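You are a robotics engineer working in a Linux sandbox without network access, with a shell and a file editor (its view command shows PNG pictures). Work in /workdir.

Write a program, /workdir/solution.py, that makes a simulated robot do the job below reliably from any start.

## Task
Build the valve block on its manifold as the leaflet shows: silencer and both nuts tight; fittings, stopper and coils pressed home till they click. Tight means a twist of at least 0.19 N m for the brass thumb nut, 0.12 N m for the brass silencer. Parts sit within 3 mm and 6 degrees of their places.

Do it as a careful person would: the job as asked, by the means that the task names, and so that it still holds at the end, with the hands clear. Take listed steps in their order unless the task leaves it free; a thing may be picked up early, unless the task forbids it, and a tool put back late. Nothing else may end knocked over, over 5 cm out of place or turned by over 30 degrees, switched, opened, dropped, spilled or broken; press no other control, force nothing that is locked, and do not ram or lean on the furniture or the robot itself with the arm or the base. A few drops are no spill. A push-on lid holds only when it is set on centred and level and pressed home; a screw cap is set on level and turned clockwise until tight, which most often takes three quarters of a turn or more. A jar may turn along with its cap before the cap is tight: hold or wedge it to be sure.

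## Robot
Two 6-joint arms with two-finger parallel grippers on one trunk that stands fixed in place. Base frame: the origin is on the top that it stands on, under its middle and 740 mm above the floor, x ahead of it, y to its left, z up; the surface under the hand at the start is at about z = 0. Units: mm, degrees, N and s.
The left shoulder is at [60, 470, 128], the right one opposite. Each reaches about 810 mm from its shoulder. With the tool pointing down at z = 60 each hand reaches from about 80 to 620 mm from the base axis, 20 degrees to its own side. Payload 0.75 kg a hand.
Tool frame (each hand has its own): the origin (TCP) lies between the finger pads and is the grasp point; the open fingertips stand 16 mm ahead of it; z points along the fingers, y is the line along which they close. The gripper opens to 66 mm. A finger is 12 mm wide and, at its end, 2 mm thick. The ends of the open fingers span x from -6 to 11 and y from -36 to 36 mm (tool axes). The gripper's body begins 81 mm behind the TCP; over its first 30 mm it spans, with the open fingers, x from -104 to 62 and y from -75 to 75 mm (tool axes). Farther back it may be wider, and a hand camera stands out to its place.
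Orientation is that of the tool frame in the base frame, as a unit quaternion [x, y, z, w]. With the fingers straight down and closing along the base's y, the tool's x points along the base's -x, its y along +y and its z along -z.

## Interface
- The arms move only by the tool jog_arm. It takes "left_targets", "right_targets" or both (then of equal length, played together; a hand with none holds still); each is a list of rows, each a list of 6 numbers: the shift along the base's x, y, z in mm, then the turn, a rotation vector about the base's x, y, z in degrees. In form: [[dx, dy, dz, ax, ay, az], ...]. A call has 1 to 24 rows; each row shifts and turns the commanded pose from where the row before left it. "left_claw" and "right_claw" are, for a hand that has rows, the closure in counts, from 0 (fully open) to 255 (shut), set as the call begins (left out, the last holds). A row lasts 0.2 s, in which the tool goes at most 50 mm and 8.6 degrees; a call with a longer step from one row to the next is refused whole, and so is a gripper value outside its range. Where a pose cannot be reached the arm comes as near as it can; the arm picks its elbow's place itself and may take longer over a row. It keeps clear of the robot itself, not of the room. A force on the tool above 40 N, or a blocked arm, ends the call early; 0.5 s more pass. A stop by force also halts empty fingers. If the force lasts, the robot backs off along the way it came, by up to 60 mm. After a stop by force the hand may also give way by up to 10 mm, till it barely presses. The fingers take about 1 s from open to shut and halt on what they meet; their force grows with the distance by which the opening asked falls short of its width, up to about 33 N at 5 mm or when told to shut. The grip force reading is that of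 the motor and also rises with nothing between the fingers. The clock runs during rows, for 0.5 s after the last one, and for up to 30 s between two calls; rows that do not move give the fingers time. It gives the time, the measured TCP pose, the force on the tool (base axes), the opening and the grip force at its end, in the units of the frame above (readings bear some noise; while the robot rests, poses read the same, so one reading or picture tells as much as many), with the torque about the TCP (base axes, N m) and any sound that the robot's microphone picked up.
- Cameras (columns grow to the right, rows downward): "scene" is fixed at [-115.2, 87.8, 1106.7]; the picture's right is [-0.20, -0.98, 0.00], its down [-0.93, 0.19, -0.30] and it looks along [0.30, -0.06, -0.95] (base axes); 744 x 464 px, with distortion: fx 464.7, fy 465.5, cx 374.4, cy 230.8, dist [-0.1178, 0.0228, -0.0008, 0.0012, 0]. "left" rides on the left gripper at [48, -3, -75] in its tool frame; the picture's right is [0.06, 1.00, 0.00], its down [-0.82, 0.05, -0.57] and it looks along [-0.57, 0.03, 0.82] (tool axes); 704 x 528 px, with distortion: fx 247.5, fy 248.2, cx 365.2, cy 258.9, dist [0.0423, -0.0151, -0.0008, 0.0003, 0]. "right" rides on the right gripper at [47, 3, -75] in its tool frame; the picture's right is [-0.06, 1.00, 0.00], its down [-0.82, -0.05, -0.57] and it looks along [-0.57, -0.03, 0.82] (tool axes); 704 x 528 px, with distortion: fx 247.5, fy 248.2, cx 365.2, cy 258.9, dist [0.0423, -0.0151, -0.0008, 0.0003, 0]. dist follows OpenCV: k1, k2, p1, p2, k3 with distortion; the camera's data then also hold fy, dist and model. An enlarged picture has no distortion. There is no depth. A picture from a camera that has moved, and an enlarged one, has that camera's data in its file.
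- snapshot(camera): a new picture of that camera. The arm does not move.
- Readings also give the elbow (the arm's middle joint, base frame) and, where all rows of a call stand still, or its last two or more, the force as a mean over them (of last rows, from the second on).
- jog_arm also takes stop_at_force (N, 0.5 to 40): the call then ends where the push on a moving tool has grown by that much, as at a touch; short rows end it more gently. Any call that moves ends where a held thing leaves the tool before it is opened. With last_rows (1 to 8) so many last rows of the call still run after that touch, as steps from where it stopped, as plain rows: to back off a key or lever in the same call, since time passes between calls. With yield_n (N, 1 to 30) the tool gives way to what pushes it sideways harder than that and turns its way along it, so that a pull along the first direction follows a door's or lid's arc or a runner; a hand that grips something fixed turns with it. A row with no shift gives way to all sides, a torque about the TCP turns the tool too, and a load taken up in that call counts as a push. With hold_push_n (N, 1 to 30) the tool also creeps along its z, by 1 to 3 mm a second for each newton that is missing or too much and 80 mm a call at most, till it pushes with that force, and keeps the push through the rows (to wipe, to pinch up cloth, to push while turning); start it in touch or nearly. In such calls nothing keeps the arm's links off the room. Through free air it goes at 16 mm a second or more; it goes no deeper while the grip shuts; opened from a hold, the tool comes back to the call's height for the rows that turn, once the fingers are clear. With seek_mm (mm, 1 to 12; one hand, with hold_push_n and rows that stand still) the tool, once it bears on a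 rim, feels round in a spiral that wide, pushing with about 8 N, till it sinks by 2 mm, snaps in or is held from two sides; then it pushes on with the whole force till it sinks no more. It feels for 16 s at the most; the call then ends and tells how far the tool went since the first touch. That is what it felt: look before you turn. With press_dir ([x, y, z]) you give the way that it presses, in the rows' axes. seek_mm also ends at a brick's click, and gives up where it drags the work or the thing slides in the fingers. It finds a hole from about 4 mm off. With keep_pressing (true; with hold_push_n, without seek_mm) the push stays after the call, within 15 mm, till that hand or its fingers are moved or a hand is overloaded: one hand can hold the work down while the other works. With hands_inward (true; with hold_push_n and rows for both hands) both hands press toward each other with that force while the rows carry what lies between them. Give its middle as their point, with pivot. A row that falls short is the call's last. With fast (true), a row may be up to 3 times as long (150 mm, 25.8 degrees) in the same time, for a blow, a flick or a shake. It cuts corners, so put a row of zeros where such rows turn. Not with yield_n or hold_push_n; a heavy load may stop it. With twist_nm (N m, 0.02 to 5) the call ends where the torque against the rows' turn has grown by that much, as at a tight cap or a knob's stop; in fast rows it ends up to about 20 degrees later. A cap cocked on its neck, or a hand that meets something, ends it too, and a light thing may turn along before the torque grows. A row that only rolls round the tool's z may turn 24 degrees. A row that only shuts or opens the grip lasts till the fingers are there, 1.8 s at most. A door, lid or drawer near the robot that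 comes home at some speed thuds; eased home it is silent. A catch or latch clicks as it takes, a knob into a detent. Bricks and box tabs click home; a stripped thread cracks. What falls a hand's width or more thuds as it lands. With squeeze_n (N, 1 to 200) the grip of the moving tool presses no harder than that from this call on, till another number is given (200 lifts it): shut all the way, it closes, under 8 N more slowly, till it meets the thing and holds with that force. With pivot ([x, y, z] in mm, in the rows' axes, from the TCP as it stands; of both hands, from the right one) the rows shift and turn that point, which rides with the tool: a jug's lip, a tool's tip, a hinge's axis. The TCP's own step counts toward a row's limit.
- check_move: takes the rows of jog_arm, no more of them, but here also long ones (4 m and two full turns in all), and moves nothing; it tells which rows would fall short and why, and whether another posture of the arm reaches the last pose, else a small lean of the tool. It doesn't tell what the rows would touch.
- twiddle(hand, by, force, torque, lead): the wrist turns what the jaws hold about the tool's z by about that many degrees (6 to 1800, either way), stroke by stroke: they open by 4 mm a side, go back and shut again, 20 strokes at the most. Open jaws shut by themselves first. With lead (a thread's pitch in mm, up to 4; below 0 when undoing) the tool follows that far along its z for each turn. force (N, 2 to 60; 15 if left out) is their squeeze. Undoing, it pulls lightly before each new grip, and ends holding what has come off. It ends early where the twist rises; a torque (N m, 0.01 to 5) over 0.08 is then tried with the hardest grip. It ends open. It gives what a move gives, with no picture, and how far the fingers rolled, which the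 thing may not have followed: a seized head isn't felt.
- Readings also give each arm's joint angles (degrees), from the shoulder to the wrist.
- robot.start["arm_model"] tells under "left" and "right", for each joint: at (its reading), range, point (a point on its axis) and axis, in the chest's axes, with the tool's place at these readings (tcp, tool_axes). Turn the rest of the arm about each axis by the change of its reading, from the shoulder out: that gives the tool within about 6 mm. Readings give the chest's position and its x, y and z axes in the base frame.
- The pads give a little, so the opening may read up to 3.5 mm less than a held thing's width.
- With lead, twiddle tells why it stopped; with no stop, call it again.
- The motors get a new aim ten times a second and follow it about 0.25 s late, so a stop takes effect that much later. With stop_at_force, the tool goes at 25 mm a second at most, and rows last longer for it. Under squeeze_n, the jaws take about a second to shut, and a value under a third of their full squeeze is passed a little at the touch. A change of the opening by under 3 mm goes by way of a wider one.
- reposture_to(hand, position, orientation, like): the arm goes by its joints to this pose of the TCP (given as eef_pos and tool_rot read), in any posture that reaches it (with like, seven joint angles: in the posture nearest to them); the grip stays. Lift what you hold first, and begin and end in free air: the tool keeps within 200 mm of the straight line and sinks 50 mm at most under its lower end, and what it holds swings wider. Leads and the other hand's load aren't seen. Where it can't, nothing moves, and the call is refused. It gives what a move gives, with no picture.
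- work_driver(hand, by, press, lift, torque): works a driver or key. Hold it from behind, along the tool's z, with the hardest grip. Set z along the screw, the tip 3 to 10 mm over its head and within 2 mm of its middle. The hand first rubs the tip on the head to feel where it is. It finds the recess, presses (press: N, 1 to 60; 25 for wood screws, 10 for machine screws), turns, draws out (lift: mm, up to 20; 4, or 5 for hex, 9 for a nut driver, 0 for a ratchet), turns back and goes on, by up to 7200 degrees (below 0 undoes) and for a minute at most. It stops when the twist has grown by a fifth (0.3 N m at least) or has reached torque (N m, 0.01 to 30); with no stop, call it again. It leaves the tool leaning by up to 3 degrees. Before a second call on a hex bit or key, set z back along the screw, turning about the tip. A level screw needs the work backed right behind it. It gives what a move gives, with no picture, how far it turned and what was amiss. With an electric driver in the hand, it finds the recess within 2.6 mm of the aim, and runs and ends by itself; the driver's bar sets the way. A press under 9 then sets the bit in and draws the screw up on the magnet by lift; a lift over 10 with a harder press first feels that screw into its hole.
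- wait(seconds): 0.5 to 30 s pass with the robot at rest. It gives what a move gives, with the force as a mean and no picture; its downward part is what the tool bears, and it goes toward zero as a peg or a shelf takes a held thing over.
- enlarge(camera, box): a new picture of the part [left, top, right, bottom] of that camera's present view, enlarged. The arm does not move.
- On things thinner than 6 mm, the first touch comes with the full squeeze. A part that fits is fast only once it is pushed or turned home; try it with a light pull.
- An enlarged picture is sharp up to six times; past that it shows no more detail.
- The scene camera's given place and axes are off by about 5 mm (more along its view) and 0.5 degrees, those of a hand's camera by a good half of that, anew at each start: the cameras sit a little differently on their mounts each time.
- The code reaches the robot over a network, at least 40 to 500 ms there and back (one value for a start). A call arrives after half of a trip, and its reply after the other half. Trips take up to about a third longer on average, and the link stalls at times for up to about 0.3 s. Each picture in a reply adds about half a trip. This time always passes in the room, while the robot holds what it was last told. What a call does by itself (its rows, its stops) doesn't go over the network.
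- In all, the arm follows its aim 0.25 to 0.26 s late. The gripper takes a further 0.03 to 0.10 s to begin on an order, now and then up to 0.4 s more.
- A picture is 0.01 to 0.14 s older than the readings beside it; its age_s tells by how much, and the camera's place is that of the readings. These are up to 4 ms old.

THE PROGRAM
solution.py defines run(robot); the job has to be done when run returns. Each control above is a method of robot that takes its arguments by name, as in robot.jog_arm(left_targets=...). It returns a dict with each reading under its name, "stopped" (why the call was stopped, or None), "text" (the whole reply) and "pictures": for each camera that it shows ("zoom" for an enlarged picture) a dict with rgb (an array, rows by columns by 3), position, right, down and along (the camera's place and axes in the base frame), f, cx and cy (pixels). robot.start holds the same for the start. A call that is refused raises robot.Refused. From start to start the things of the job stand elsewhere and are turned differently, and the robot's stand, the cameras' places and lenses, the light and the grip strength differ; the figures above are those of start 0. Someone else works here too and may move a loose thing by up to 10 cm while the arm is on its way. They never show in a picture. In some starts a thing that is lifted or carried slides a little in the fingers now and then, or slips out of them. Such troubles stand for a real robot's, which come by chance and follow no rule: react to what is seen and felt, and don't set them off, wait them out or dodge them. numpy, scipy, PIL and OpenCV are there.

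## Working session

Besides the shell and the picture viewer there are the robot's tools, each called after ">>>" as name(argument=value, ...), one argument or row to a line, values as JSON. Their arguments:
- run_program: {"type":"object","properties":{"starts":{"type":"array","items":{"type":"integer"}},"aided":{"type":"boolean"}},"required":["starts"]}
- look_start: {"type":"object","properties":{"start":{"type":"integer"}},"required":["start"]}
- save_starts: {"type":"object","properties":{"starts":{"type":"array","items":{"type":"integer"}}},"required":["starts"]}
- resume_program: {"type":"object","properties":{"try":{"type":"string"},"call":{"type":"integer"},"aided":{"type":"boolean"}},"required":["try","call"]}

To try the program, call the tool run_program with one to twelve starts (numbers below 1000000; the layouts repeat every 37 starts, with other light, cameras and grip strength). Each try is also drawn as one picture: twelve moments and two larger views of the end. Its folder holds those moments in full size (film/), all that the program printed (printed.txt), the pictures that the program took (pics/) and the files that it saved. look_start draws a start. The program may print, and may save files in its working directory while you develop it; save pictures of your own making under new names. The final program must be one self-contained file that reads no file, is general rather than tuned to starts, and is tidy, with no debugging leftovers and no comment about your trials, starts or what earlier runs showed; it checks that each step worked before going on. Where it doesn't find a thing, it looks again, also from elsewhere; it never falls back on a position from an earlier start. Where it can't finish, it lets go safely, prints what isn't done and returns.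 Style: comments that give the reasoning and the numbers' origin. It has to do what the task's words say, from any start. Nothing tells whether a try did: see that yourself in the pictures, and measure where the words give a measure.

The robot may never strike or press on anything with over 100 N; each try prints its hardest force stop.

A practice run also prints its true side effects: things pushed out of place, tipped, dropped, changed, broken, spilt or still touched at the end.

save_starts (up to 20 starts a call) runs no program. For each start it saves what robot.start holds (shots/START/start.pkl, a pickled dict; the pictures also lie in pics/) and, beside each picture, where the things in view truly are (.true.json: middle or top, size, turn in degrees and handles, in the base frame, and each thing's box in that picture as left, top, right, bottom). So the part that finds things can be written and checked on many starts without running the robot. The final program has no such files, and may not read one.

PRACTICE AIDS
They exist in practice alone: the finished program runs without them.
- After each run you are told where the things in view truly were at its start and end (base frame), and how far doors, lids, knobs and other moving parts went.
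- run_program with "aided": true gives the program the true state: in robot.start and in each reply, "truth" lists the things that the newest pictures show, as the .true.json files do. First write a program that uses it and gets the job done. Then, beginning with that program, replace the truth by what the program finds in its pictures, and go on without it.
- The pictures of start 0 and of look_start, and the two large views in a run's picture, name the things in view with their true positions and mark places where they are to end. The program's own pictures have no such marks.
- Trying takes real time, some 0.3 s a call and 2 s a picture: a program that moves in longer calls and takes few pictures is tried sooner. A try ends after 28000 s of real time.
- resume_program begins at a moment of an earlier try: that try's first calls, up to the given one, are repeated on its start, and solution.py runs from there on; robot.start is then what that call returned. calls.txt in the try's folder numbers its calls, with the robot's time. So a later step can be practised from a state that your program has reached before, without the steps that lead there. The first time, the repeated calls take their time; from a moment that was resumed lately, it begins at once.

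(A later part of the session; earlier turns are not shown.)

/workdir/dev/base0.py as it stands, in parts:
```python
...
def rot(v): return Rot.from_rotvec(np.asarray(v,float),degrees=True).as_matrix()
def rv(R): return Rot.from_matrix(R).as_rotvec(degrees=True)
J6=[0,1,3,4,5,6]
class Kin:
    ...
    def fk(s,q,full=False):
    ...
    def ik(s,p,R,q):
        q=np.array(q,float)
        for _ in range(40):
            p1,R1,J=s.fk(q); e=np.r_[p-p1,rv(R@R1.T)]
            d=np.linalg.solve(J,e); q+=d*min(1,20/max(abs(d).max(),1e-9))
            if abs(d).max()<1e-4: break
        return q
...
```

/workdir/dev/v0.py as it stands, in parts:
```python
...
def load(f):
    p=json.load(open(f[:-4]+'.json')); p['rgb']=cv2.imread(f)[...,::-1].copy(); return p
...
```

```bash
cd /workdir/dev && cat > e5.py <<'E'
from v0 import *
np.set_printoptions(suppress=True,linewidth=200,precision=2)
for d in sorted(glob.glob('/workdir/runs/*'))[-3:]:
    out=pickle.load(open(d+'/out.pkl','rb'));st=pickle.load(open(d+'/log.pkl','rb'))[0][2]
    for h in ('left','right'):
        K=Kin(st,h);o=[x for x in out if x[0]==h]
        for j in range(6):
            A=[];b=[]
            for _,n,still,qc,dq,q,F,M in o[:60]:
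                if abs(dq[j])<(2.6 if j==2 else 1.6):continue
                p0,R0,J,P,W=K.fk(q,True);g=np.cross(W,(P[4])-P)[:,2]/300
                A.append([np.sign(dq[j]),np.sign(dq[j])*(still==0),np.sign(dq[j])*(still==3),1,g[j]*(j in(1,2))]);b.append(qc[j]-q[j])
            x=np.linalg.lstsq(np.array(A),np.array(b),rcond=None)[0];print(d[-6:],h,j,len(b),x,np.std(np.array(A)@x-b).round(3))
o=[x for x in out if x[0]=='left']
for x in o[60:]: print(x[3]-o[59][3],x[3]-x[5],x[6],x[7])
E
python3 e5.py
```

```text
start0 left 0 39 [ 0.12 -0.03  0.31  0.14  0.  ] 0.355
start0 left 1 34 [ 0.58  0.05 -0.02  1.64  1.  ] 0.157
start0 left 2 24 [0.39 0.04 0.07 5.8  6.38] 0.25
start0 left 3 29 [-0.03  0.03  0.43 -0.31  0.  ] 0.473
start0 left 4 37 [ 0.    0.25  0.06 -0.3   0.  ] 0.279
start0 left 5 39 [0.08 0.17 0.4  0.23 0.  ] 0.489
start0 right 0 29 [ 0.32 -0.37  0.09  0.12  0.  ] 0.405
start0 right 1 33 [0.58 0.01 0.04 2.36 1.38] 0.159
start0 right 2 23 [ 0.37  0.15 -0.06 -2.75 -2.61] 0.268
start0 right 3 26 [ 0.22 -0.2   0.22 -0.14  0.  ] 0.593
start0 right 4 42 [ 0.15  0.02 -0.09 -0.41  0.  ] 0.401
start0 right 5 42 [0.14 0.24 0.2  0.17 0.  ] 0.67
start1 left 0 39 [ 0.16 -0.06  0.26  0.08  0.  ] 0.339
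start1 left 1 35 [ 0.52  0.08 -0.    1.39  0.86] 0.161
start1 left 2 24 [0.22 0.09 0.24 7.05 7.85] 0.238
start1 left 3 29 [ 0.02  0.    0.36 -0.25  0.  ] 0.406
start1 left 4 37 [ 0.08  0.17 -0.03 -0.09  0.  ] 0.344
start1 left 5 39 [0.1  0.31 0.4  0.14 0.  ] 0.451
start1 right 0 30 [ 0.27 -0.15  0.02 -0.55  0.  ] 0.186
start1 right 1 33 [ 0.55 -0.07  0.06  2.53  2.15] 0.216
start1 right 2 23 [ 0.39 -0.07  0.02  6.22  6.89] 0.225
start1 right 3 26 [0.04 0.01 0.23 0.76 0.  ] 0.347
start1 right 4 42 [ 0.02  0.17  0.22 -0.39  0.  ] 0.315
start1 right 5 43 [ 0.27  0.07  0.04 -0.75  0.  ] 0.311
start2 left 0 39 [0.27 0.01 0.14 0.05 0.  ] 0.257
start2 left 1 35 [ 0.52  0.14 -0.03  1.45  1.08] 0.244
start2 left 2 24 [ 0.36 -0.07 -0.05  4.72  5.23] 0.222
start2 left 3 29 [ 0.    0.07  0.31 -0.2   0.  ] 0.371
start2 left 4 37 [-0.04  0.31  0.12 -0.19  0.  ] 0.288
start2 left 5 39 [0.12 0.12 0.2  0.14 0.  ] 0.371
start2 right 0 30 [ 0.36 -0.45  0.08  0.24  0.  ] 0.493
start2 right 1 33 [ 0.55 -0.01  0.01  2.24  1.27] 0.177
start2 right 2 23 [ 0.46  0.11 -0.22 -0.53 -0.29] 0.285
start2 right 3 26 [ 0.29 -0.27  0.25 -0.1   0.  ] 0.557
start2 right 4 42 [ 0.15  0.02 -0.11 -0.38  0.  ] 0.37
start2 right 5 43 [0.05 0.33 0.18 0.24 0.  ] 0.737
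[0.15 0.2  0.3  0.15 0.15 0.15] [-0.47  0.54 -0.37  0.56 -0.21 -0.39] [-1.9, 3.7, 0.1] [-0.07, 0.0, -0.03]
[0.3 0.4 0.6 0.3 0.3 0.3] [-0.27  0.75 -0.07  0.55  0.14 -0.15] [0.1, -1.0, 3.4] [0.15, -0.05, 0.01]
[0.45 0.6  0.9  0.45 0.45 0.45] [-0.19  0.5   0.27  0.63 -0.14 -0.16] [-0.1, -0.4, 2.1] [0.0, -0.07, -0.04]
[0.6 0.8 1.2 0.6 0.6 0.6] [-0.09  0.75 -0.05  0.75  0.09 -0.18] [1.0, 0.5, 2.3] [-0.12, -0.08, -0.08]
[0.75 1.   1.5  0.75 0.75 0.75] [ 0.05  0.67  0.1   0.7  -0.07 -0.1 ] [0.5, -0.2, 3.5] [-0.09, -0.1, -0.08]
[0.9 1.2 1.8 0.9 0.9 0.9] [-0.    0.6   0.12  0.73 -0.11 -0.23] [1.1, 1.2, 1.7] [-0.12, -0.05, -0.12]
[1.05 1.4  2.1  1.05 1.05 1.05] [-0.06  0.68  0.19  0.81 -0.09 -0.38] [1.1, -0.4, 3.3] [0.01, -0.04, -0.1]
[1.2 1.6 2.4 1.2 1.2 1.2] [ 0.11  0.68  0.26  0.74 -0.14 -0.15] [1.8, 0.5, 2.4] [-0.05, -0.03, -0.11]
[1.35 1.8  2.7  1.35 1.35 1.35] [ 0.19  0.82  0.15  0.62 -0.04 -0.09] [1.3, -0.3, 2.4] [-0.1, -0.05, -0.11]
[1.5 2.  3.  1.5 1.5 1.5] [ 0.33  0.82  0.03  0.57 -0.03  0.1 ] [1.1, -1.2, 2.1] [0.05, -0.02, -0.1]
[1.35 1.8  2.7  1.35 1.35 1.35] [-0.12  0.53 -0.29  0.63 -0.13 -0.18] [0.0, -1.4, 0.6] [0.09, 0.02, -0.06]
[1.2 1.6 2.4 1.2 1.2 1.2] [-0.28  0.33 -0.59  0.48 -0.28 -0.35] [-0.5, 2.2, -2.1] [0.07, 0.07, -0.01]
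[1.05 1.4  2.1  1.05 1.05 1.05] [-0.44  0.11 -0.68  0.36 -0.16 -0.41] [-0.8, 3.2, -2.9] [-0.11, 0.01, 0.05]
[0.9 1.2 1.8 0.9 0.9 0.9] [-0.61 -0.07 -0.74  0.52 -0.25 -0.45] [-1.8, -0.4, -3.6] [0.13, -0.04, 0.04]
[0.75 1.   1.5  0.75 0.75 0.75] [-0.69 -0.05 -0.87  0.38 -0.21 -0.52] [-1.6, 0.8, -3.8] [0.09, 0.08, 0.1]
[0.6 0.8 1.2 0.6 0.6 0.6] [-0.62 -0.24 -0.78  0.31 -0.28 -0.36] [-0.2, 0.0, -3.0] [0.06, 0.07, 0.11]
[0.45 0.6  0.9  0.45 0.45 0.45] [-0.51 -0.24 -0.52  0.25 -0.35 -0.38] [-1.0, 0.9, -3.5] [-0.15, 0.07, 0.15]
[0.3 0.4 0.6 0.3 0.3 0.3] [-0.59 -0.24 -0.68  0.26 -0.33 -0.29] [-0.2, -0.5, -4.4] [0.07, 0.04, 0.1]
[0.15 0.2  0.3  0.15 0.15 0.15] [-0.63 -0.4  -0.7   0.24 -0.19 -0.25] [-1.0, 0.1, -3.6] [-0.02, 0.08, 0.13]
[0. 0. 0. 0. 0. 0.] [-0.65 -0.41 -0.55  0.44 -0.31 -0.37] [0.0, -1.6, -3.3] [0.06, 0.1, -0.03]
[0.15 0.2  0.3  0.15 0.15 0.15] [-0.49 -0.12 -0.27  0.63  0.02 -0.46] [0.0, -0.6, -3.0] [-0.1, 0.01, -0.07]
[0.3 0.4 0.6 0.3 0.3 0.3] [-0.33  0.04  0.08  0.63 -0.24 -0.24] [-0.4, -2.1, -0.9] [-0.11, -0.09, 0.02]
[0.45 0.6  0.9  0.45 0.45 0.45] [-0.17  0.29  0.12  0.69 -0.01 -0.17] [1.6, -4.3, 1.8] [0.02, -0.05, -0.03]
[0.6 0.8 1.2 0.6 0.6 0.6] [-0.08  0.47  0.19  0.82 -0.09 -0.08] [2.2, -1.1, 1.8] [-0.06, 0.04, -0.05]
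[0.75 1.   1.5  0.75 0.75 0.75] [ 0.1   0.78 -0.23  0.98  0.08 -0.03] [2.4, -2.5, 2.1] [-0.06, -0.03, -0.1]
[0.9 1.2 1.8 0.9 0.9 0.9] [ 0.01  0.77 -0.02  0.7  -0.03 -0.21] [1.0, 0.9, 2.1] [-0.1, -0.02, -0.09]
[1.05 1.4  2.1  1.05 1.05 1.05] [ 0.18  0.68  0.12  0.65 -0.19 -0.09] [0.3, 1.1, 1.7] [-0.11, -0.08, -0.05]
[1.2 1.6 2.4 1.2 1.2 1.2] [ 0.07  0.88  0.04  0.7  -0.01 -0.29] [1.1, -0.5, 3.3] [0.07, -0.05, -0.11]
[1.35 1.8  2.7  1.35 1.35 1.35] [ 0.17  0.78  0.08  0.51 -0.08 -0.2 ] [0.6, -1.0, 2.7] [-0.03, -0.04, -0.11]
[1.5 2.  3.  1.5 1.5 1.5] [ 0.11  0.78  0.11  0.67 -0.16 -0.04] [1.1, 0.0, 1.9] [-0.11, -0.08, 0.01]
```

```bash
cd /workdir/dev && cat > e6.py <<'E'
from v0 import *
np.set_printoptions(suppress=True,linewidth=200,precision=2,formatter={'float':lambda x:f'{x:5.2f}'})
d='/workdir/runs/006_start0'
out=pickle.load(open(d+'/out.pkl','rb'));log=pickle.load(open(d+'/log.pkl','rb'));st=log[0][2]
h='right';K=Kin(st,h);o=[x for x in out if x[0]==h]
for (_,n,still,qc,dq,q,F,M),l in list(zip(o,log[1:]))[:34]:
    print(still,dq.round(1),qc-q,F,M)
E
python3 e6.py
```

```text
1 [ 0.90 -16.40 39.40  0.00 -24.30  1.40] [ 0.13 -0.22 -0.02  0.11 -0.11  0.23] [6.8, 7.4, 1.4] [-0.07, 0.08, 0.07]
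0 [ 2.00 -0.50  0.40 -2.80  2.00  0.30] [ 0.23 -0.19  0.03 -0.22  0.06  0.10] [5.7, 8.8, 1.1] [0.11, -0.01, 0.06]
1 [-3.70 -0.90  1.60  1.50 -2.10  3.50] [-0.40 -0.10 -0.02  0.39 -0.08  0.06] [5.6, 9.2, 1.3] [-0.12, 0.01, 0.09]
3 [ 1.90 -0.90 -1.00  3.00  1.00 -0.50] [-0.05 -0.18 -0.90  0.37  0.11 -0.43] [0.7, 0.3, -4.7] [0.03, -0.08, -0.01]
0 [ 0.50  0.90  1.70 -1.60 -0.80 -1.30] [ 0.21  0.69  0.18 -0.10 -0.29 -0.59] [1.7, 1.8, 2.0] [-0.06, 0.07, -0.08]
1 [-2.40 -1.10  0.10  2.10  2.90 -2.20] [-0.35  0.10 -0.33  0.07  0.37 -0.66] [5.2, 8.2, 1.5] [0.01, -0.08, -0.13]
3 [ 0.10  3.30 -0.40  0.60 -5.80  0.10] [-0.13  1.09 -0.56  0.17 -0.21 -0.38] [-2.8, -4.1, 0.0] [-0.11, -0.01, -0.03]
0 [ 3.70  1.50 -1.20 -4.30  4.90 -2.20] [ 0.24  1.27 -1.22 -0.22  0.29 -0.44] [-5.2, -6.5, -2.5] [0.07, -0.02, -0.13]
1 [-0.80 -4.20 -2.10 -1.40 -4.00  1.70] [-0.53 -0.34 -0.58  0.02 -0.16 -0.06] [1.8, 3.1, -1.4] [-0.04, 0.11, 0.07]
3 [ 1.10  2.70  3.30  2.00  2.20 -1.80] [ 0.36  1.12 -0.26 -0.13  0.24 -0.27] [0.5, 1.2, 2.0] [0.02, -0.05, -0.06]
0 [-1.00 -3.00 -3.50  0.50  1.00  2.10] [-0.26 -0.44 -0.63 -0.04 -0.25  0.33] [-0.3, 0.4, -3.9] [0.03, -0.09, 0.08]
1 [-3.50  0.40 -0.70 -0.60 -2.80  1.00] [-0.26  0.35 -1.22 -0.02  0.20  0.38] [-1.4, -2.2, -3.7] [-0.06, 0.15, 0.05]
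3 [ 3.50  1.80 -1.70  1.00 -0.80 -3.60] [ 0.08  1.15 -1.21  0.22  0.24 -0.47] [-4.5, -7.7, -2.0] [-0.15, 0.0, -0.07]
0 [ 1.70 -0.60  1.70  2.20 -0.70  4.80] [ 0.00  0.52 -0.12  0.46  0.01 -0.01] [2.6, 3.6, 3.0] [-0.13, -0.03, 0.1]
1 [-2.00  1.80  1.80 -3.20  2.20  1.70] [-0.26  1.21 -0.20 -0.24  0.21  0.21] [0.2, 1.2, 2.4] [0.07, 0.04, 0.08]
1 [-23.30 -18.30 25.30  1.10 -7.50 -26.10] [ 0.06  0.41  0.06 -0.47 -0.33  0.07] [6.5, 4.8, 1.5] [-0.09, 0.09, -0.09]
0 [-0.70  0.00 -3.90 -0.00  3.80 -1.70] [ 0.05  0.50 -0.83 -0.60 -0.21  0.08] [0.9, 1.4, -3.2] [0.02, -0.09, -0.09]
1 [ 3.70 -1.40  6.70  0.70 -1.30  2.80] [ 0.62  0.56  0.16 -0.51 -0.45  0.79] [6.2, 3.5, 1.5] [-0.07, 0.05, 0.11]
3 [-5.20 -0.20 -2.30 -1.30 -0.10 -0.20] [ 0.02  0.54 -0.69 -0.66 -0.43  0.46] [-0.9, 1.0, -3.9] [0.03, 0.03, -0.13]
0 [-0.30  4.40 -0.20  2.30 -2.10  0.10] [-0.06  1.35 -0.72 -0.20 -0.64  0.36] [-6.2, -3.2, -1.6] [-0.08, 0.07, 0.11]
1 [ 0.50 -2.70 -3.20 -0.30 -2.00 -3.80] [ 0.40  0.04 -0.45 -0.65 -0.74  0.29] [1.7, -0.5, -3.1] [-0.04, 0.14, -0.04]
3 [ 4.80  1.70  4.20  0.80  5.30 -0.90] [ 0.71  1.59  0.08 -0.67 -0.51  0.37] [0.3, 0.1, 1.8] [0.01, -0.1, -0.07]
0 [-4.00 -4.20  0.60 -1.20 -2.70  0.10] [-0.01  0.46  0.25 -0.54 -0.74  0.53] [5.3, 4.1, 0.4] [0.0, 0.08, 0.05]
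1 [-0.40  1.90 -2.20  1.40 -2.30 -0.10] [ 0.17  1.27 -0.68 -0.57 -0.54  0.42] [-7.1, -1.6, -2.2] [-0.09, 0.06, -0.06]
3 [-0.50 -0.20 -1.00 -0.10  0.80  0.50] [ 0.07  1.10 -0.67 -0.61 -0.47  0.70] [-5.4, -2.9, -2.6] [0.01, -0.1, 0.08]
0 [ 3.00  1.40 -2.50 -0.40  2.90  6.70] [ 0.61  1.24 -0.72 -0.57 -0.26  0.81] [-5.2, -4.3, -2.8] [0.07, -0.07, 0.09]
1 [ 0.10  2.00  2.50 -0.30 -5.80 -6.00] [ 0.47  1.26  0.06 -0.50 -0.55  0.07] [0.7, -1.0, 3.1] [-0.09, 0.08, -0.08]
3 [ 1.90 -2.90  3.90 -4.20  2.60  3.20] [ 0.78  0.48  0.19 -0.88 -0.51  1.04] [7.7, 4.0, 0.0] [0.13, -0.03, 0.08]
0 [-5.40 -2.40 -5.00  0.50  4.80 -4.50] [ 0.12  0.37 -0.59 -0.58 -0.46  0.15] [-1.2, 1.1, -4.4] [0.1, -0.02, -0.1]
1 [ 1.20  3.10  4.80  0.80 -5.60  6.60] [ 0.48  1.67  0.04 -0.50 -0.67  0.75] [0.7, 0.0, 4.6] [-0.13, 0.09, 0.12]
1 [-14.50 -12.90 11.90  1.40 -0.20 -18.50] [ 0.35  0.78  0.44 -0.69 -1.03  0.55] [6.3, 2.8, 1.6] [-0.06, 0.03, -0.08]
0 [-1.80 -1.50 -0.00  0.10 -0.20  0.30] [ 0.57  0.76  0.35 -1.00 -1.16  1.08] [4.7, 1.9, 0.8] [-0.05, 0.05, -0.01]
1 [-0.10  1.50 -0.90  0.60  0.20 -4.00] [ 0.44  1.50 -0.40 -0.70 -1.04  0.35] [-5.2, -1.2, -2.9] [-0.06, -0.1, -0.08]
3 [-0.10 -0.30  0.50  0.10 -0.90  5.10] [ 0.62  1.21  0.15 -0.88 -1.17  1.33] [-1.6, -0.5, -0.3] [0.02, 0.09, 0.07]
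```

```bash
cd /workdir/dev && cat > e6.py <<'E'
from v0 import *
np.set_printoptions(suppress=True,linewidth=200,precision=2,formatter={'float':lambda x:f'{x:5.2f}'})
def data(d,h,mode):
    out=pickle.load(open(d+'/out.pkl','rb'));log=pickle.load(open(d+'/log.pkl','rb'));st=log[0][2]
    K=Kin(st,h);o=[x for x in out if x[0]==h];p,R=K.p0,K.R0;D=[]
    for (_,n,still,qc,dq,q,F,M),l in zip(o,log[1:]):
        rows=np.array(l[1][h+'_targets'])
        if mode=='round': rows=rows.round(1)
        if mode=='sum': rows=rows.sum(0)[None]
        for row in rows: p=p+row[:3];R=rot(row[3:])@R
        D.append((still,dq,K.ik(p,R,qc)-q,q))
    return K,D
for mode in ('exact','round','sum'):
  for h in ('left','right'):
    K,D=data('/workdir/runs/006_start0',h,mode);s=[]
    for j in range(6):
        A=[];b=[]
        for still,dq,e,q in D[:60]:
            if abs(dq[j])<1.6:continue
            A.append([np.sign(dq[j]),1,np.sin(np.radians(q[1]))*(j in(1,2))]);b.append(e[j])
        x=np.linalg.lstsq(np.array(A),np.array(b),rcond=None)[0];s.append(np.std(np.array(A)@x-b))
    print(mode,h,np.array(s))
E
python3 e6.py
```

```text
exact left [ 0.38  0.17  0.14  0.51  0.30  0.52]
exact right [ 0.45  0.17  0.18  0.62  0.40  0.68]
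round left [ 0.26  0.17  0.21  0.29  0.29  0.54]
round right [ 0.46  0.28  0.30  0.66  0.47  0.80]
sum left [ 0.39  0.17  0.14  0.52  0.30  0.56]
sum right [ 0.45  0.17  0.18  0.62  0.40  0.68]
```

```bash
cd /workdir/dev && cat > e6.py <<'E'
from v0 import *
np.set_printoptions(suppress=True,linewidth=200,precision=2,formatter={'float':lambda x:f'{x:5.2f}'})
OFF=dict(left=np.array([-0.16,-0.01,-0.33,0.46,0.47,3.18]),right=np.array([-1.8,-0.24,-0.07,3.67,1.38,-1.34]))
def data(d,h,off,rnd):
    out=pickle.load(open(d+'/out.pkl','rb'));log=pickle.load(open(d+'/log.pkl','rb'));st=log[0][2]
    K=Kin(st,h);o=[x for x in out if x[0]==h];p,R,_=K.fk(K.q0+off);D=[]
    for (_,n,still,qc,dq,q,F,M),l in zip(o,log[1:]):
        rows=np.array(l[1][h+'_targets']).round(rnd)
        for row in rows: p=p+row[:3];R=rot(row[3:])@R
        D.append((still,dq,K.ik(p,R,qc)-off-q,q))
    return K,D
for sg in (1,-1):
 for rnd in (1,2,6):
  for h in ('left','right'):
    K,D=data('/workdir/runs/006_start0',h,sg*OFF[h],rnd);s=[];dd=[]
    for j in range(6):
        A=[];b=[]
        for still,dq,e,q in D[:60]:
            if abs(dq[j])<1.6:continue
            A.append([np.sign(dq[j]),1,np.sin(np.radians(q[1]))*(j in(1,2))]);b.append(e[j])
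        x=np.linalg.lstsq(np.array(A),np.array(b),rcond=None)[0];s.append(np.std(np.array(A)@x-b));dd.append(x[0])
    print(sg,rnd,h,np.array(s),np.array(dd))
for h in ('left','right'):
    K,D=data('/workdir/runs/006_start0',h,0*OFF[h],6)
    for i in range(0,90,6):
        e=np.mean([d[2] for d in D[i:i+6]],0);print(h,i,e,K.fk(D[i+3][3])[2]@e)
E
python3 e6.py
```

```text
1 1 left [ 0.23  0.20  0.25  0.33  0.30  0.54] [ 0.24  0.57  0.41  0.11  0.11  0.29]
1 1 right [ 0.22  0.64  0.69  1.31  1.08  0.57] [ 0.28  0.65  0.48  0.24  0.07  0.26]
1 2 left [ 0.34  0.17  0.17  0.55  0.23  0.48] [ 0.21  0.58  0.42  0.07  0.10  0.23]
1 2 right [ 0.27  0.73  0.79  1.27  1.22  0.66] [ 0.27  0.66  0.48  0.23  0.05  0.22]
1 6 left [ 0.35  0.17  0.17  0.56  0.22  0.49] [ 0.21  0.58  0.43  0.07  0.10  0.23]
1 6 right [ 0.28  0.71  0.77  1.29  1.20  0.68] [ 0.27  0.66  0.48  0.23  0.05  0.21]
-1 1 left [ 0.29  0.17  0.18  0.26  0.37  0.55] [ 0.22  0.60  0.41  0.14  0.10  0.28]
-1 1 right [ 0.85  0.96  1.06  0.29  1.83  1.25] [ 0.11  0.51  0.35  0.20  0.24  0.35]
-1 2 left [ 0.41  0.19  0.14  0.44  0.44  0.54] [ 0.20  0.61  0.43  0.10  0.09  0.23]
-1 2 right [ 0.80  0.81  0.90  0.27  1.68  1.02] [ 0.10  0.52  0.35  0.18  0.21  0.31]
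-1 6 left [ 0.42  0.19  0.14  0.45  0.44  0.55] [ 0.20  0.61  0.43  0.10  0.09  0.22]
-1 6 right [ 0.81  0.82  0.91  0.28  1.69  1.03] [ 0.10  0.52  0.35  0.19  0.21  0.31]
left 0 [ 0.04  0.07 -0.53  0.07  0.11 -0.01] [ 0.59 -1.95  2.18 -0.32 -0.13 -0.04]
left 6 [ 0.02  0.24 -0.66  0.03  0.09  0.00] [ 1.39 -2.22  1.67 -0.28 -0.17 -0.01]
left 12 [ 0.10  0.35 -0.49 -0.12 -0.15  0.12] [ 2.54 -1.76  0.54 -0.05 -0.31 -0.01]
left 18 [ 0.35  0.63 -0.33 -0.56 -0.26  0.34] [ 2.43 -1.52 -1.77  0.48 -0.22 -0.13]
left 24 [ 0.37  0.41 -0.27 -0.57 -0.23  0.50] [ 1.89 -1.32 -0.96  0.43 -0.36 -0.03]
left 30 [ 0.63  0.79 -0.05 -0.76 -0.64  0.79] [ 2.50 -0.66 -3.11  0.78 -0.10 -0.04]
left 36 [ 0.66  0.82 -0.12 -0.83 -0.75  0.89] [ 3.16 -0.75 -3.08  0.83 -0.26 -0.03]
left 42 [ 0.34  0.75 -0.33 -0.20 -0.41  0.25] [-0.48 -3.49 -2.89  0.06 -0.18 -0.15]
left 48 [-0.25  0.58 -0.23  0.57 -0.15 -0.64] [ 0.10 -1.93 -2.37  0.06  0.56 -0.25]
left 54 [-0.42  0.69 -0.54  0.57 -0.17 -0.56] [ 1.60 -3.15 -1.51 -0.16  0.52 -0.01]
left 60 [-0.16  1.15 -0.19  0.58 -0.22 -0.25] [-0.75 -1.60 -5.72  0.60  0.74  0.14]
left 66 [-0.20  1.06 -0.16  0.60 -0.29 -0.35] [-0.68 -1.48 -5.24  0.47  0.74  0.12]
left 72 [-0.59  0.24 -0.75  0.46 -0.34 -0.68] [ 2.74 -4.65  1.44 -0.92  0.36  0.11]
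left 78 [-0.38  0.59 -0.43  0.59 -0.21 -0.46] [ 0.76 -2.70 -1.62 -0.18  0.59  0.15]
left 84 [-0.14  1.33 -0.14  0.63 -0.16 -0.12] [-1.21 -0.96 -6.70  0.88  0.81  0.28]
right 0 [-0.04  0.02 -0.18  0.10  0.01 -0.22] [ 0.33  0.64  0.80  0.18 -0.00  0.17]
right 6 [-0.10  0.51 -0.75 -0.04  0.02 -0.07] [ 2.58  2.46  0.14  0.16 -0.15 -0.02]
right 12 [ 0.09  0.73 -0.36 -0.19 -0.09  0.11] [ 2.06  1.15 -2.25 -0.31  0.15  0.03]
right 18 [ 0.20  0.88 -0.37 -0.55 -0.60  0.41] [ 3.87  1.64 -3.14 -0.43 -0.38 -0.06]
right 24 [ 0.42  1.02 -0.28 -0.61 -0.49  0.59] [ 2.69  2.14 -4.09 -0.62 -0.14  0.04]
right 30 [ 0.54  1.10 -0.01 -0.75 -1.08  0.76] [ 4.09  0.82 -4.72 -0.69 -0.14 -0.05]
right 36 [ 0.86  1.34  0.11 -1.00 -1.09  1.12] [ 3.76  1.41 -6.49 -0.98  0.17 -0.05]
right 42 [-0.01  1.04 -0.24 -0.17 -0.74  0.13] [ 1.59  3.77 -5.06 -0.10 -0.14 -0.08]
right 48 [-0.55  0.76 -0.27  0.62 -0.44 -0.82] [ 1.93  2.60 -3.39  0.11  0.64  0.09]
right 54 [-0.50  0.86 -0.50  0.52 -0.25 -0.68] [ 2.27  3.06 -2.74 -0.01  0.48  0.04]
right 60 [-0.47  1.17 -0.14  0.69 -0.27 -0.57] [ 0.84  1.40 -6.14 -0.57  0.85 -0.13]
right 66 [-0.50  1.45 -0.30  0.72 -0.45 -0.76] [ 1.05  2.63 -6.83 -0.49  0.90 -0.03]
right 72 [-0.80  0.61 -0.83  0.59 -0.54 -0.81] [ 4.07  5.35  0.19  0.88  0.40 -0.21]
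right 78 [-0.60  0.82 -0.40  0.65 -0.26 -0.73] [ 2.06  2.50 -2.89  0.00  0.66 -0.09]
right 84 [-0.39  1.52 -0.11  0.76 -0.34 -0.65] [ 0.02  1.50 -8.08 -0.84  1.01 -0.03]
```

```bash
cd /workdir/dev && cat > e7.py <<'E'
from v0 import *
np.set_printoptions(suppress=True,linewidth=200,precision=2,formatter={'float':lambda x:f'{x:5.2f}'})
def lever(K,q):
    p,R,J,P,W=K.fk(q,True);pts=[P[2],P[4],p];L=np.zeros((6,3))
    for k,X in enumerate(pts):
        prev=[P[1],P[2],P[4]][k]
        L[:,k]=np.cross(W,X-prev)[:,2]/300*(np.arange(6)<=[1,2,4][k])
    return L
for d in ('006_start0','006_start1','006_start2'):
  d='/workdir/runs/'+d
  out=pickle.load(open(d+'/out.pkl','rb'));log=pickle.load(open(d+'/log.pkl','rb'));st=log[0][2]
  for h in ('left','right'):
    K=Kin(st,h);o=[x for x in out if x[0]==h][:60];Ls=[lever(K,x[5]) for x in o];Js=[K.fk(x[5])[2] for x in o]
    # linear: e = qc-q = -Jinv*c + sag + d*sign
    A=[];b=[];js=[]
    for (_,n,still,qc,dq,q,F,M),L,J in zip(o,Ls,Js):
        Ji=np.linalg.inv(J)
        for j in range(6):
            if abs(dq[j])<1.5: continue
            row=np.zeros(18);row[:6]=-Ji[j];row[6+j]=np.sign(dq[j])
            if j==1: row[12:14]=L[1,:2]
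            if j==2: row[14]=L[2,1]
            if j in(1,2,4): row[15+(j>1)+(j>2)]=L[j,2]*0
            A.append(row);b.append(qc[j]-q[j]);js.append(j)
    A=np.array(A);b=np.array(b);js=np.array(js);x=np.linalg.lstsq(A,b,rcond=None)[0];r=A@x-b
    print(d[-6:],h,'c',x[:6],'->q',np.linalg.solve(K.fk(K.q0)[2],x[:6]),'d',x[6:12],'sag',x[12:15],'res',np.array([r[js==j].std() for j in range(6)]),lever(K,K.q0)[1])
E
python3 e7.py
```

```text
start0 left c [ 0.13 -0.03  8.35 -1.06 -0.83 -0.01] ->q [-0.02 -0.77 -0.54  0.02 -0.04 -0.02] d [ 0.26  0.56  0.43  0.17  0.13  0.31] sag [ 0.79  0.55  0.68] res [ 0.10  0.13  0.14  0.13  0.13  0.20] [-0.41 -0.99  0.01]
start0 right c [-1.05 -0.30  9.98  1.17 -0.87 -0.04] ->q [ 0.09 -0.98 -0.36 -0.02 -0.12  0.12] d [ 0.26  0.56  0.44  0.17  0.14  0.28] sag [ 1.03  0.54  0.59] res [ 0.14  0.15  0.16  0.17  0.13  0.18] [-0.65 -0.96  0.01]
start1 left c [-0.68  0.56  6.22 -0.87 -0.67  0.04] ->q [-0.00 -0.65 -0.38  0.05 -0.06  0.05] d [ 0.28  0.53  0.36  0.16  0.16  0.37] sag [ 0.67  0.58  0.51] res [ 0.11  0.14  0.16  0.16  0.19  0.19] [-0.31 -0.97  0.01]
start1 right c [-0.95  0.36  5.97  0.03 -1.15 -0.02] ->q [ 0.04 -0.74 -0.32  0.03 -0.09  0.06] d [ 0.24  0.49  0.49  0.11  0.15  0.31] sag [ 0.64  0.63  0.61] res [ 0.13  0.11  0.14  0.13  0.16  0.19] [-0.15 -0.98  0.01]
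start2 left c [ 0.07 -0.36  6.15 -0.79 -0.64 -0.03] ->q [ 0.01 -0.43 -0.66  0.02  0.07 -0.01] d [ 0.35  0.55  0.38  0.16  0.11  0.26] sag [ 0.82  0.49  0.59] res [ 0.11  0.24  0.15  0.14  0.20  0.20] [-0.26 -0.98  0.01]
start2 right c [-1.09 -1.39  9.60  1.09 -0.86 -0.05] ->q [ 0.02 -1.19 -0.03 -0.03 -0.17  0.06] d [ 0.29  0.52  0.46  0.20  0.15  0.22] sag [ 1.07  0.63  0.49] res [ 0.16  0.15  0.20  0.15  0.18  0.22] [-0.55 -0.98  0.01]
```

```bash
cd /workdir/dev && cat > e8.py <<'E'
from v0 import *
np.set_printoptions(suppress=True,linewidth=200,precision=2,formatter={'float':lambda x:f'{x:5.2f}'})
def lever(K,q):
    p,R,J,P,W=K.fk(q,True);pts=[P[2],P[4],p];L=np.zeros((6,3))
    for k,X in enumerate(pts):
        prev=[P[1],P[2],P[4]][k]
        L[:,k]=np.cross(W,X-prev)[:,2]/300*(np.arange(6)<=[1,2,4][k])
    return L
def fuse(K,r,h):
    q=np.array(r[h+'_joint angles'])[J6];p,R,J=K.fk(q);w=np.r_[[1/.06]*3,[1/.04]*3]
    e=np.r_[np.array(r[h+'_eef_pos'])-p,rv(Rot.from_quat(r[h+'_tool_rot']).as_matrix()@R.T)]
    return q+np.linalg.lstsq(np.vstack([J*w[:,None],np.eye(6)/.03]),np.r_[e*w,np.zeros(6)],rcond=None)[0]
for d in ('006_start0','006_start1','006_start2'):
  d='/workdir/runs/'+d
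  out=pickle.load(open(d+'/out.pkl','rb'));log=pickle.load(open(d+'/log.pkl','rb'));st=log[0][2]
  for h in ('left','right'):
   for mode in ('tcp3','wrist3','full'):
    K=Kin(st,h);o=[x for x in out if x[0]==h]
    A=[];b=[];js=[];taus=[]
    for (_,n,still,qc,dq,q,F,M),l in zip(o,log[1:]):
        q=fuse(K,l[2],h);p,R,J,P,W=K.fk(q,True);L=lever(K,q);Ji=np.linalg.inv(J)
        if mode=='tcp3': tau=np.r_[(np.cross(W,p-P)@F/1000)[:3],(W@M)[3:]]
        if mode=='wrist3': tau=np.r_[(np.cross(W,P[4]-P)@F/1000)[:3],(W@M)[3:]]
        if mode=='full': tau=np.cross(W,p-P)@F/1000+W@M
        taus.append(tau)
        for j in range(6):
            row=np.zeros(15);row[:6]=-Ji[j];row[6+j]=-tau[j]
            if j==1: row[12:14]=L[1,:2]
            if j==2: row[14]=L[2,1]
            A.append(row);b.append(qc[j]-q[j]);js.append(j)
    A=np.array(A);b=np.array(b);js=np.array(js);x=np.linalg.lstsq(A,b,rcond=None)[0];r=A@x-b
    print(d[-6:],h[0],mode.ljust(6),'deg/Nm',x[6:12],'sag',x[12:15],'res',np.array([r[js==j].std() for j in range(6)]),'tau90',np.percentile(abs(np.array(taus)),85,axis=0))
E
python3 e8.py
```

```text
start0 l tcp3   deg/Nm [ 0.55  0.38  0.21  1.67  0.62  2.40] sag [ 0.69  0.46  0.58] res [ 0.21  0.38  0.21  0.14  0.16  0.20] tau90 [ 0.39  1.17  2.45  0.10  0.12  0.13]
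start0 l wrist3 deg/Nm [ 0.54  0.44  0.39  1.66  0.62  2.40] sag [ 0.63  0.45  0.55] res [ 0.21  0.15  0.17  0.14  0.16  0.20] tau90 [ 0.40  1.47  1.17  0.10  0.12  0.13]
start0 l full   deg/Nm [ 0.62  0.38  0.21  0.45  0.01  2.39] sag [ 0.68  0.46  0.56] res [ 0.21  0.38  0.20  0.16  0.17  0.20] tau90 [ 0.37  1.17  2.49  0.27  1.41  0.13]
start0 r tcp3   deg/Nm [ 0.55  0.35  0.21  1.78  1.01  2.21] sag [ 0.80  0.57  0.59] res [ 0.21  0.41  0.19  0.15  0.15  0.20] tau90 [ 0.41  1.09  2.58  0.07  0.12  0.12]
start0 r wrist3 deg/Nm [ 0.54  0.45  0.41  1.78  1.01  2.21] sag [ 0.65  0.52  0.55] res [ 0.21  0.15  0.15  0.15  0.15  0.20] tau90 [ 0.40  1.40  1.17  0.07  0.12  0.12]
start0 r full   deg/Nm [ 0.64  0.36  0.21  0.29 -0.00  2.21] sag [ 0.83  0.57  0.59] res [ 0.21  0.40  0.19  0.17  0.18  0.20] tau90 [ 0.33  1.13  2.56  0.24  1.40  0.12]
start1 l tcp3   deg/Nm [ 0.62  0.38  0.21  1.85  1.18  3.00] sag [ 0.64  0.54  0.40] res [ 0.20  0.38  0.20  0.12  0.16  0.19] tau90 [ 0.38  1.10  2.23  0.09  0.12  0.13]
start1 l wrist3 deg/Nm [ 0.60  0.46  0.40  1.87  1.18  3.01] sag [ 0.70  0.51  0.35] res [ 0.21  0.14  0.16  0.12  0.16  0.19] tau90 [ 0.41  1.44  1.09  0.09  0.12  0.13]
start1 l full   deg/Nm [ 0.66  0.38  0.21  0.37  0.00  2.99] sag [ 0.64  0.52  0.42] res [ 0.21  0.37  0.19  0.15  0.20  0.19] tau90 [ 0.35  1.15  2.29  0.30  1.29  0.13]
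start1 r tcp3   deg/Nm [ 0.52  0.29  0.22  1.67  0.94  2.62] sag [ 0.51  0.63  0.53] res [ 0.19  0.36  0.19  0.14  0.15  0.19] tau90 [ 0.38  1.28  2.61  0.08  0.13  0.12]
start1 r wrist3 deg/Nm [ 0.50  0.44  0.40  1.67  0.94  2.62] sag [ 0.48  0.54  0.48] res [ 0.19  0.14  0.14  0.14  0.15  0.19] tau90 [ 0.39  1.41  1.39  0.08  0.13  0.12]
start1 r full   deg/Nm [ 0.55  0.30  0.23  0.29  0.00  2.62] sag [ 0.54  0.62  0.54] res [ 0.19  0.35  0.18  0.16  0.18  0.19] tau90 [ 0.36  1.29  2.53  0.29  1.44  0.12]
start2 l tcp3   deg/Nm [ 0.82  0.41  0.22  2.22  0.75  1.91] sag [ 0.75  0.35  0.55] res [ 0.21  0.35  0.23  0.12  0.19  0.20] tau90 [ 0.43  1.16  2.20  0.09  0.13  0.10]
start2 l wrist3 deg/Nm [ 0.80  0.44  0.39  2.21  0.76  1.93] sag [ 0.86  0.33  0.52] res [ 0.21  0.18  0.21  0.12  0.19  0.20] tau90 [ 0.47  1.47  1.17  0.09  0.13  0.10]
start2 l full   deg/Nm [ 0.88  0.41  0.22  0.38  0.01  1.91] sag [ 0.76  0.34  0.57] res [ 0.22  0.35  0.22  0.18  0.20  0.20] tau90 [ 0.43  1.22  2.15  0.33  1.28  0.10]
start2 r tcp3   deg/Nm [ 0.76  0.33  0.23  1.63  0.93  2.22] sag [ 0.90  0.55  0.61] res [ 0.21  0.38  0.21  0.14  0.19  0.20] tau90 [ 0.36  1.17  2.41  0.08  0.10  0.11]
start2 r wrist3 deg/Nm [ 0.74  0.46  0.41  1.64  0.93  2.22] sag [ 0.92  0.45  0.56] res [ 0.21  0.14  0.19  0.14  0.19  0.20] tau90 [ 0.36  1.48  1.26  0.08  0.10  0.11]
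start2 r full   deg/Nm [ 0.87  0.33  0.23  0.25 -0.02  2.21] sag [ 0.92  0.54  0.61] res [ 0.20  0.38  0.21  0.16  0.20  0.20] tau90 [ 0.33  1.21  2.40  0.28  1.41  0.11]
```

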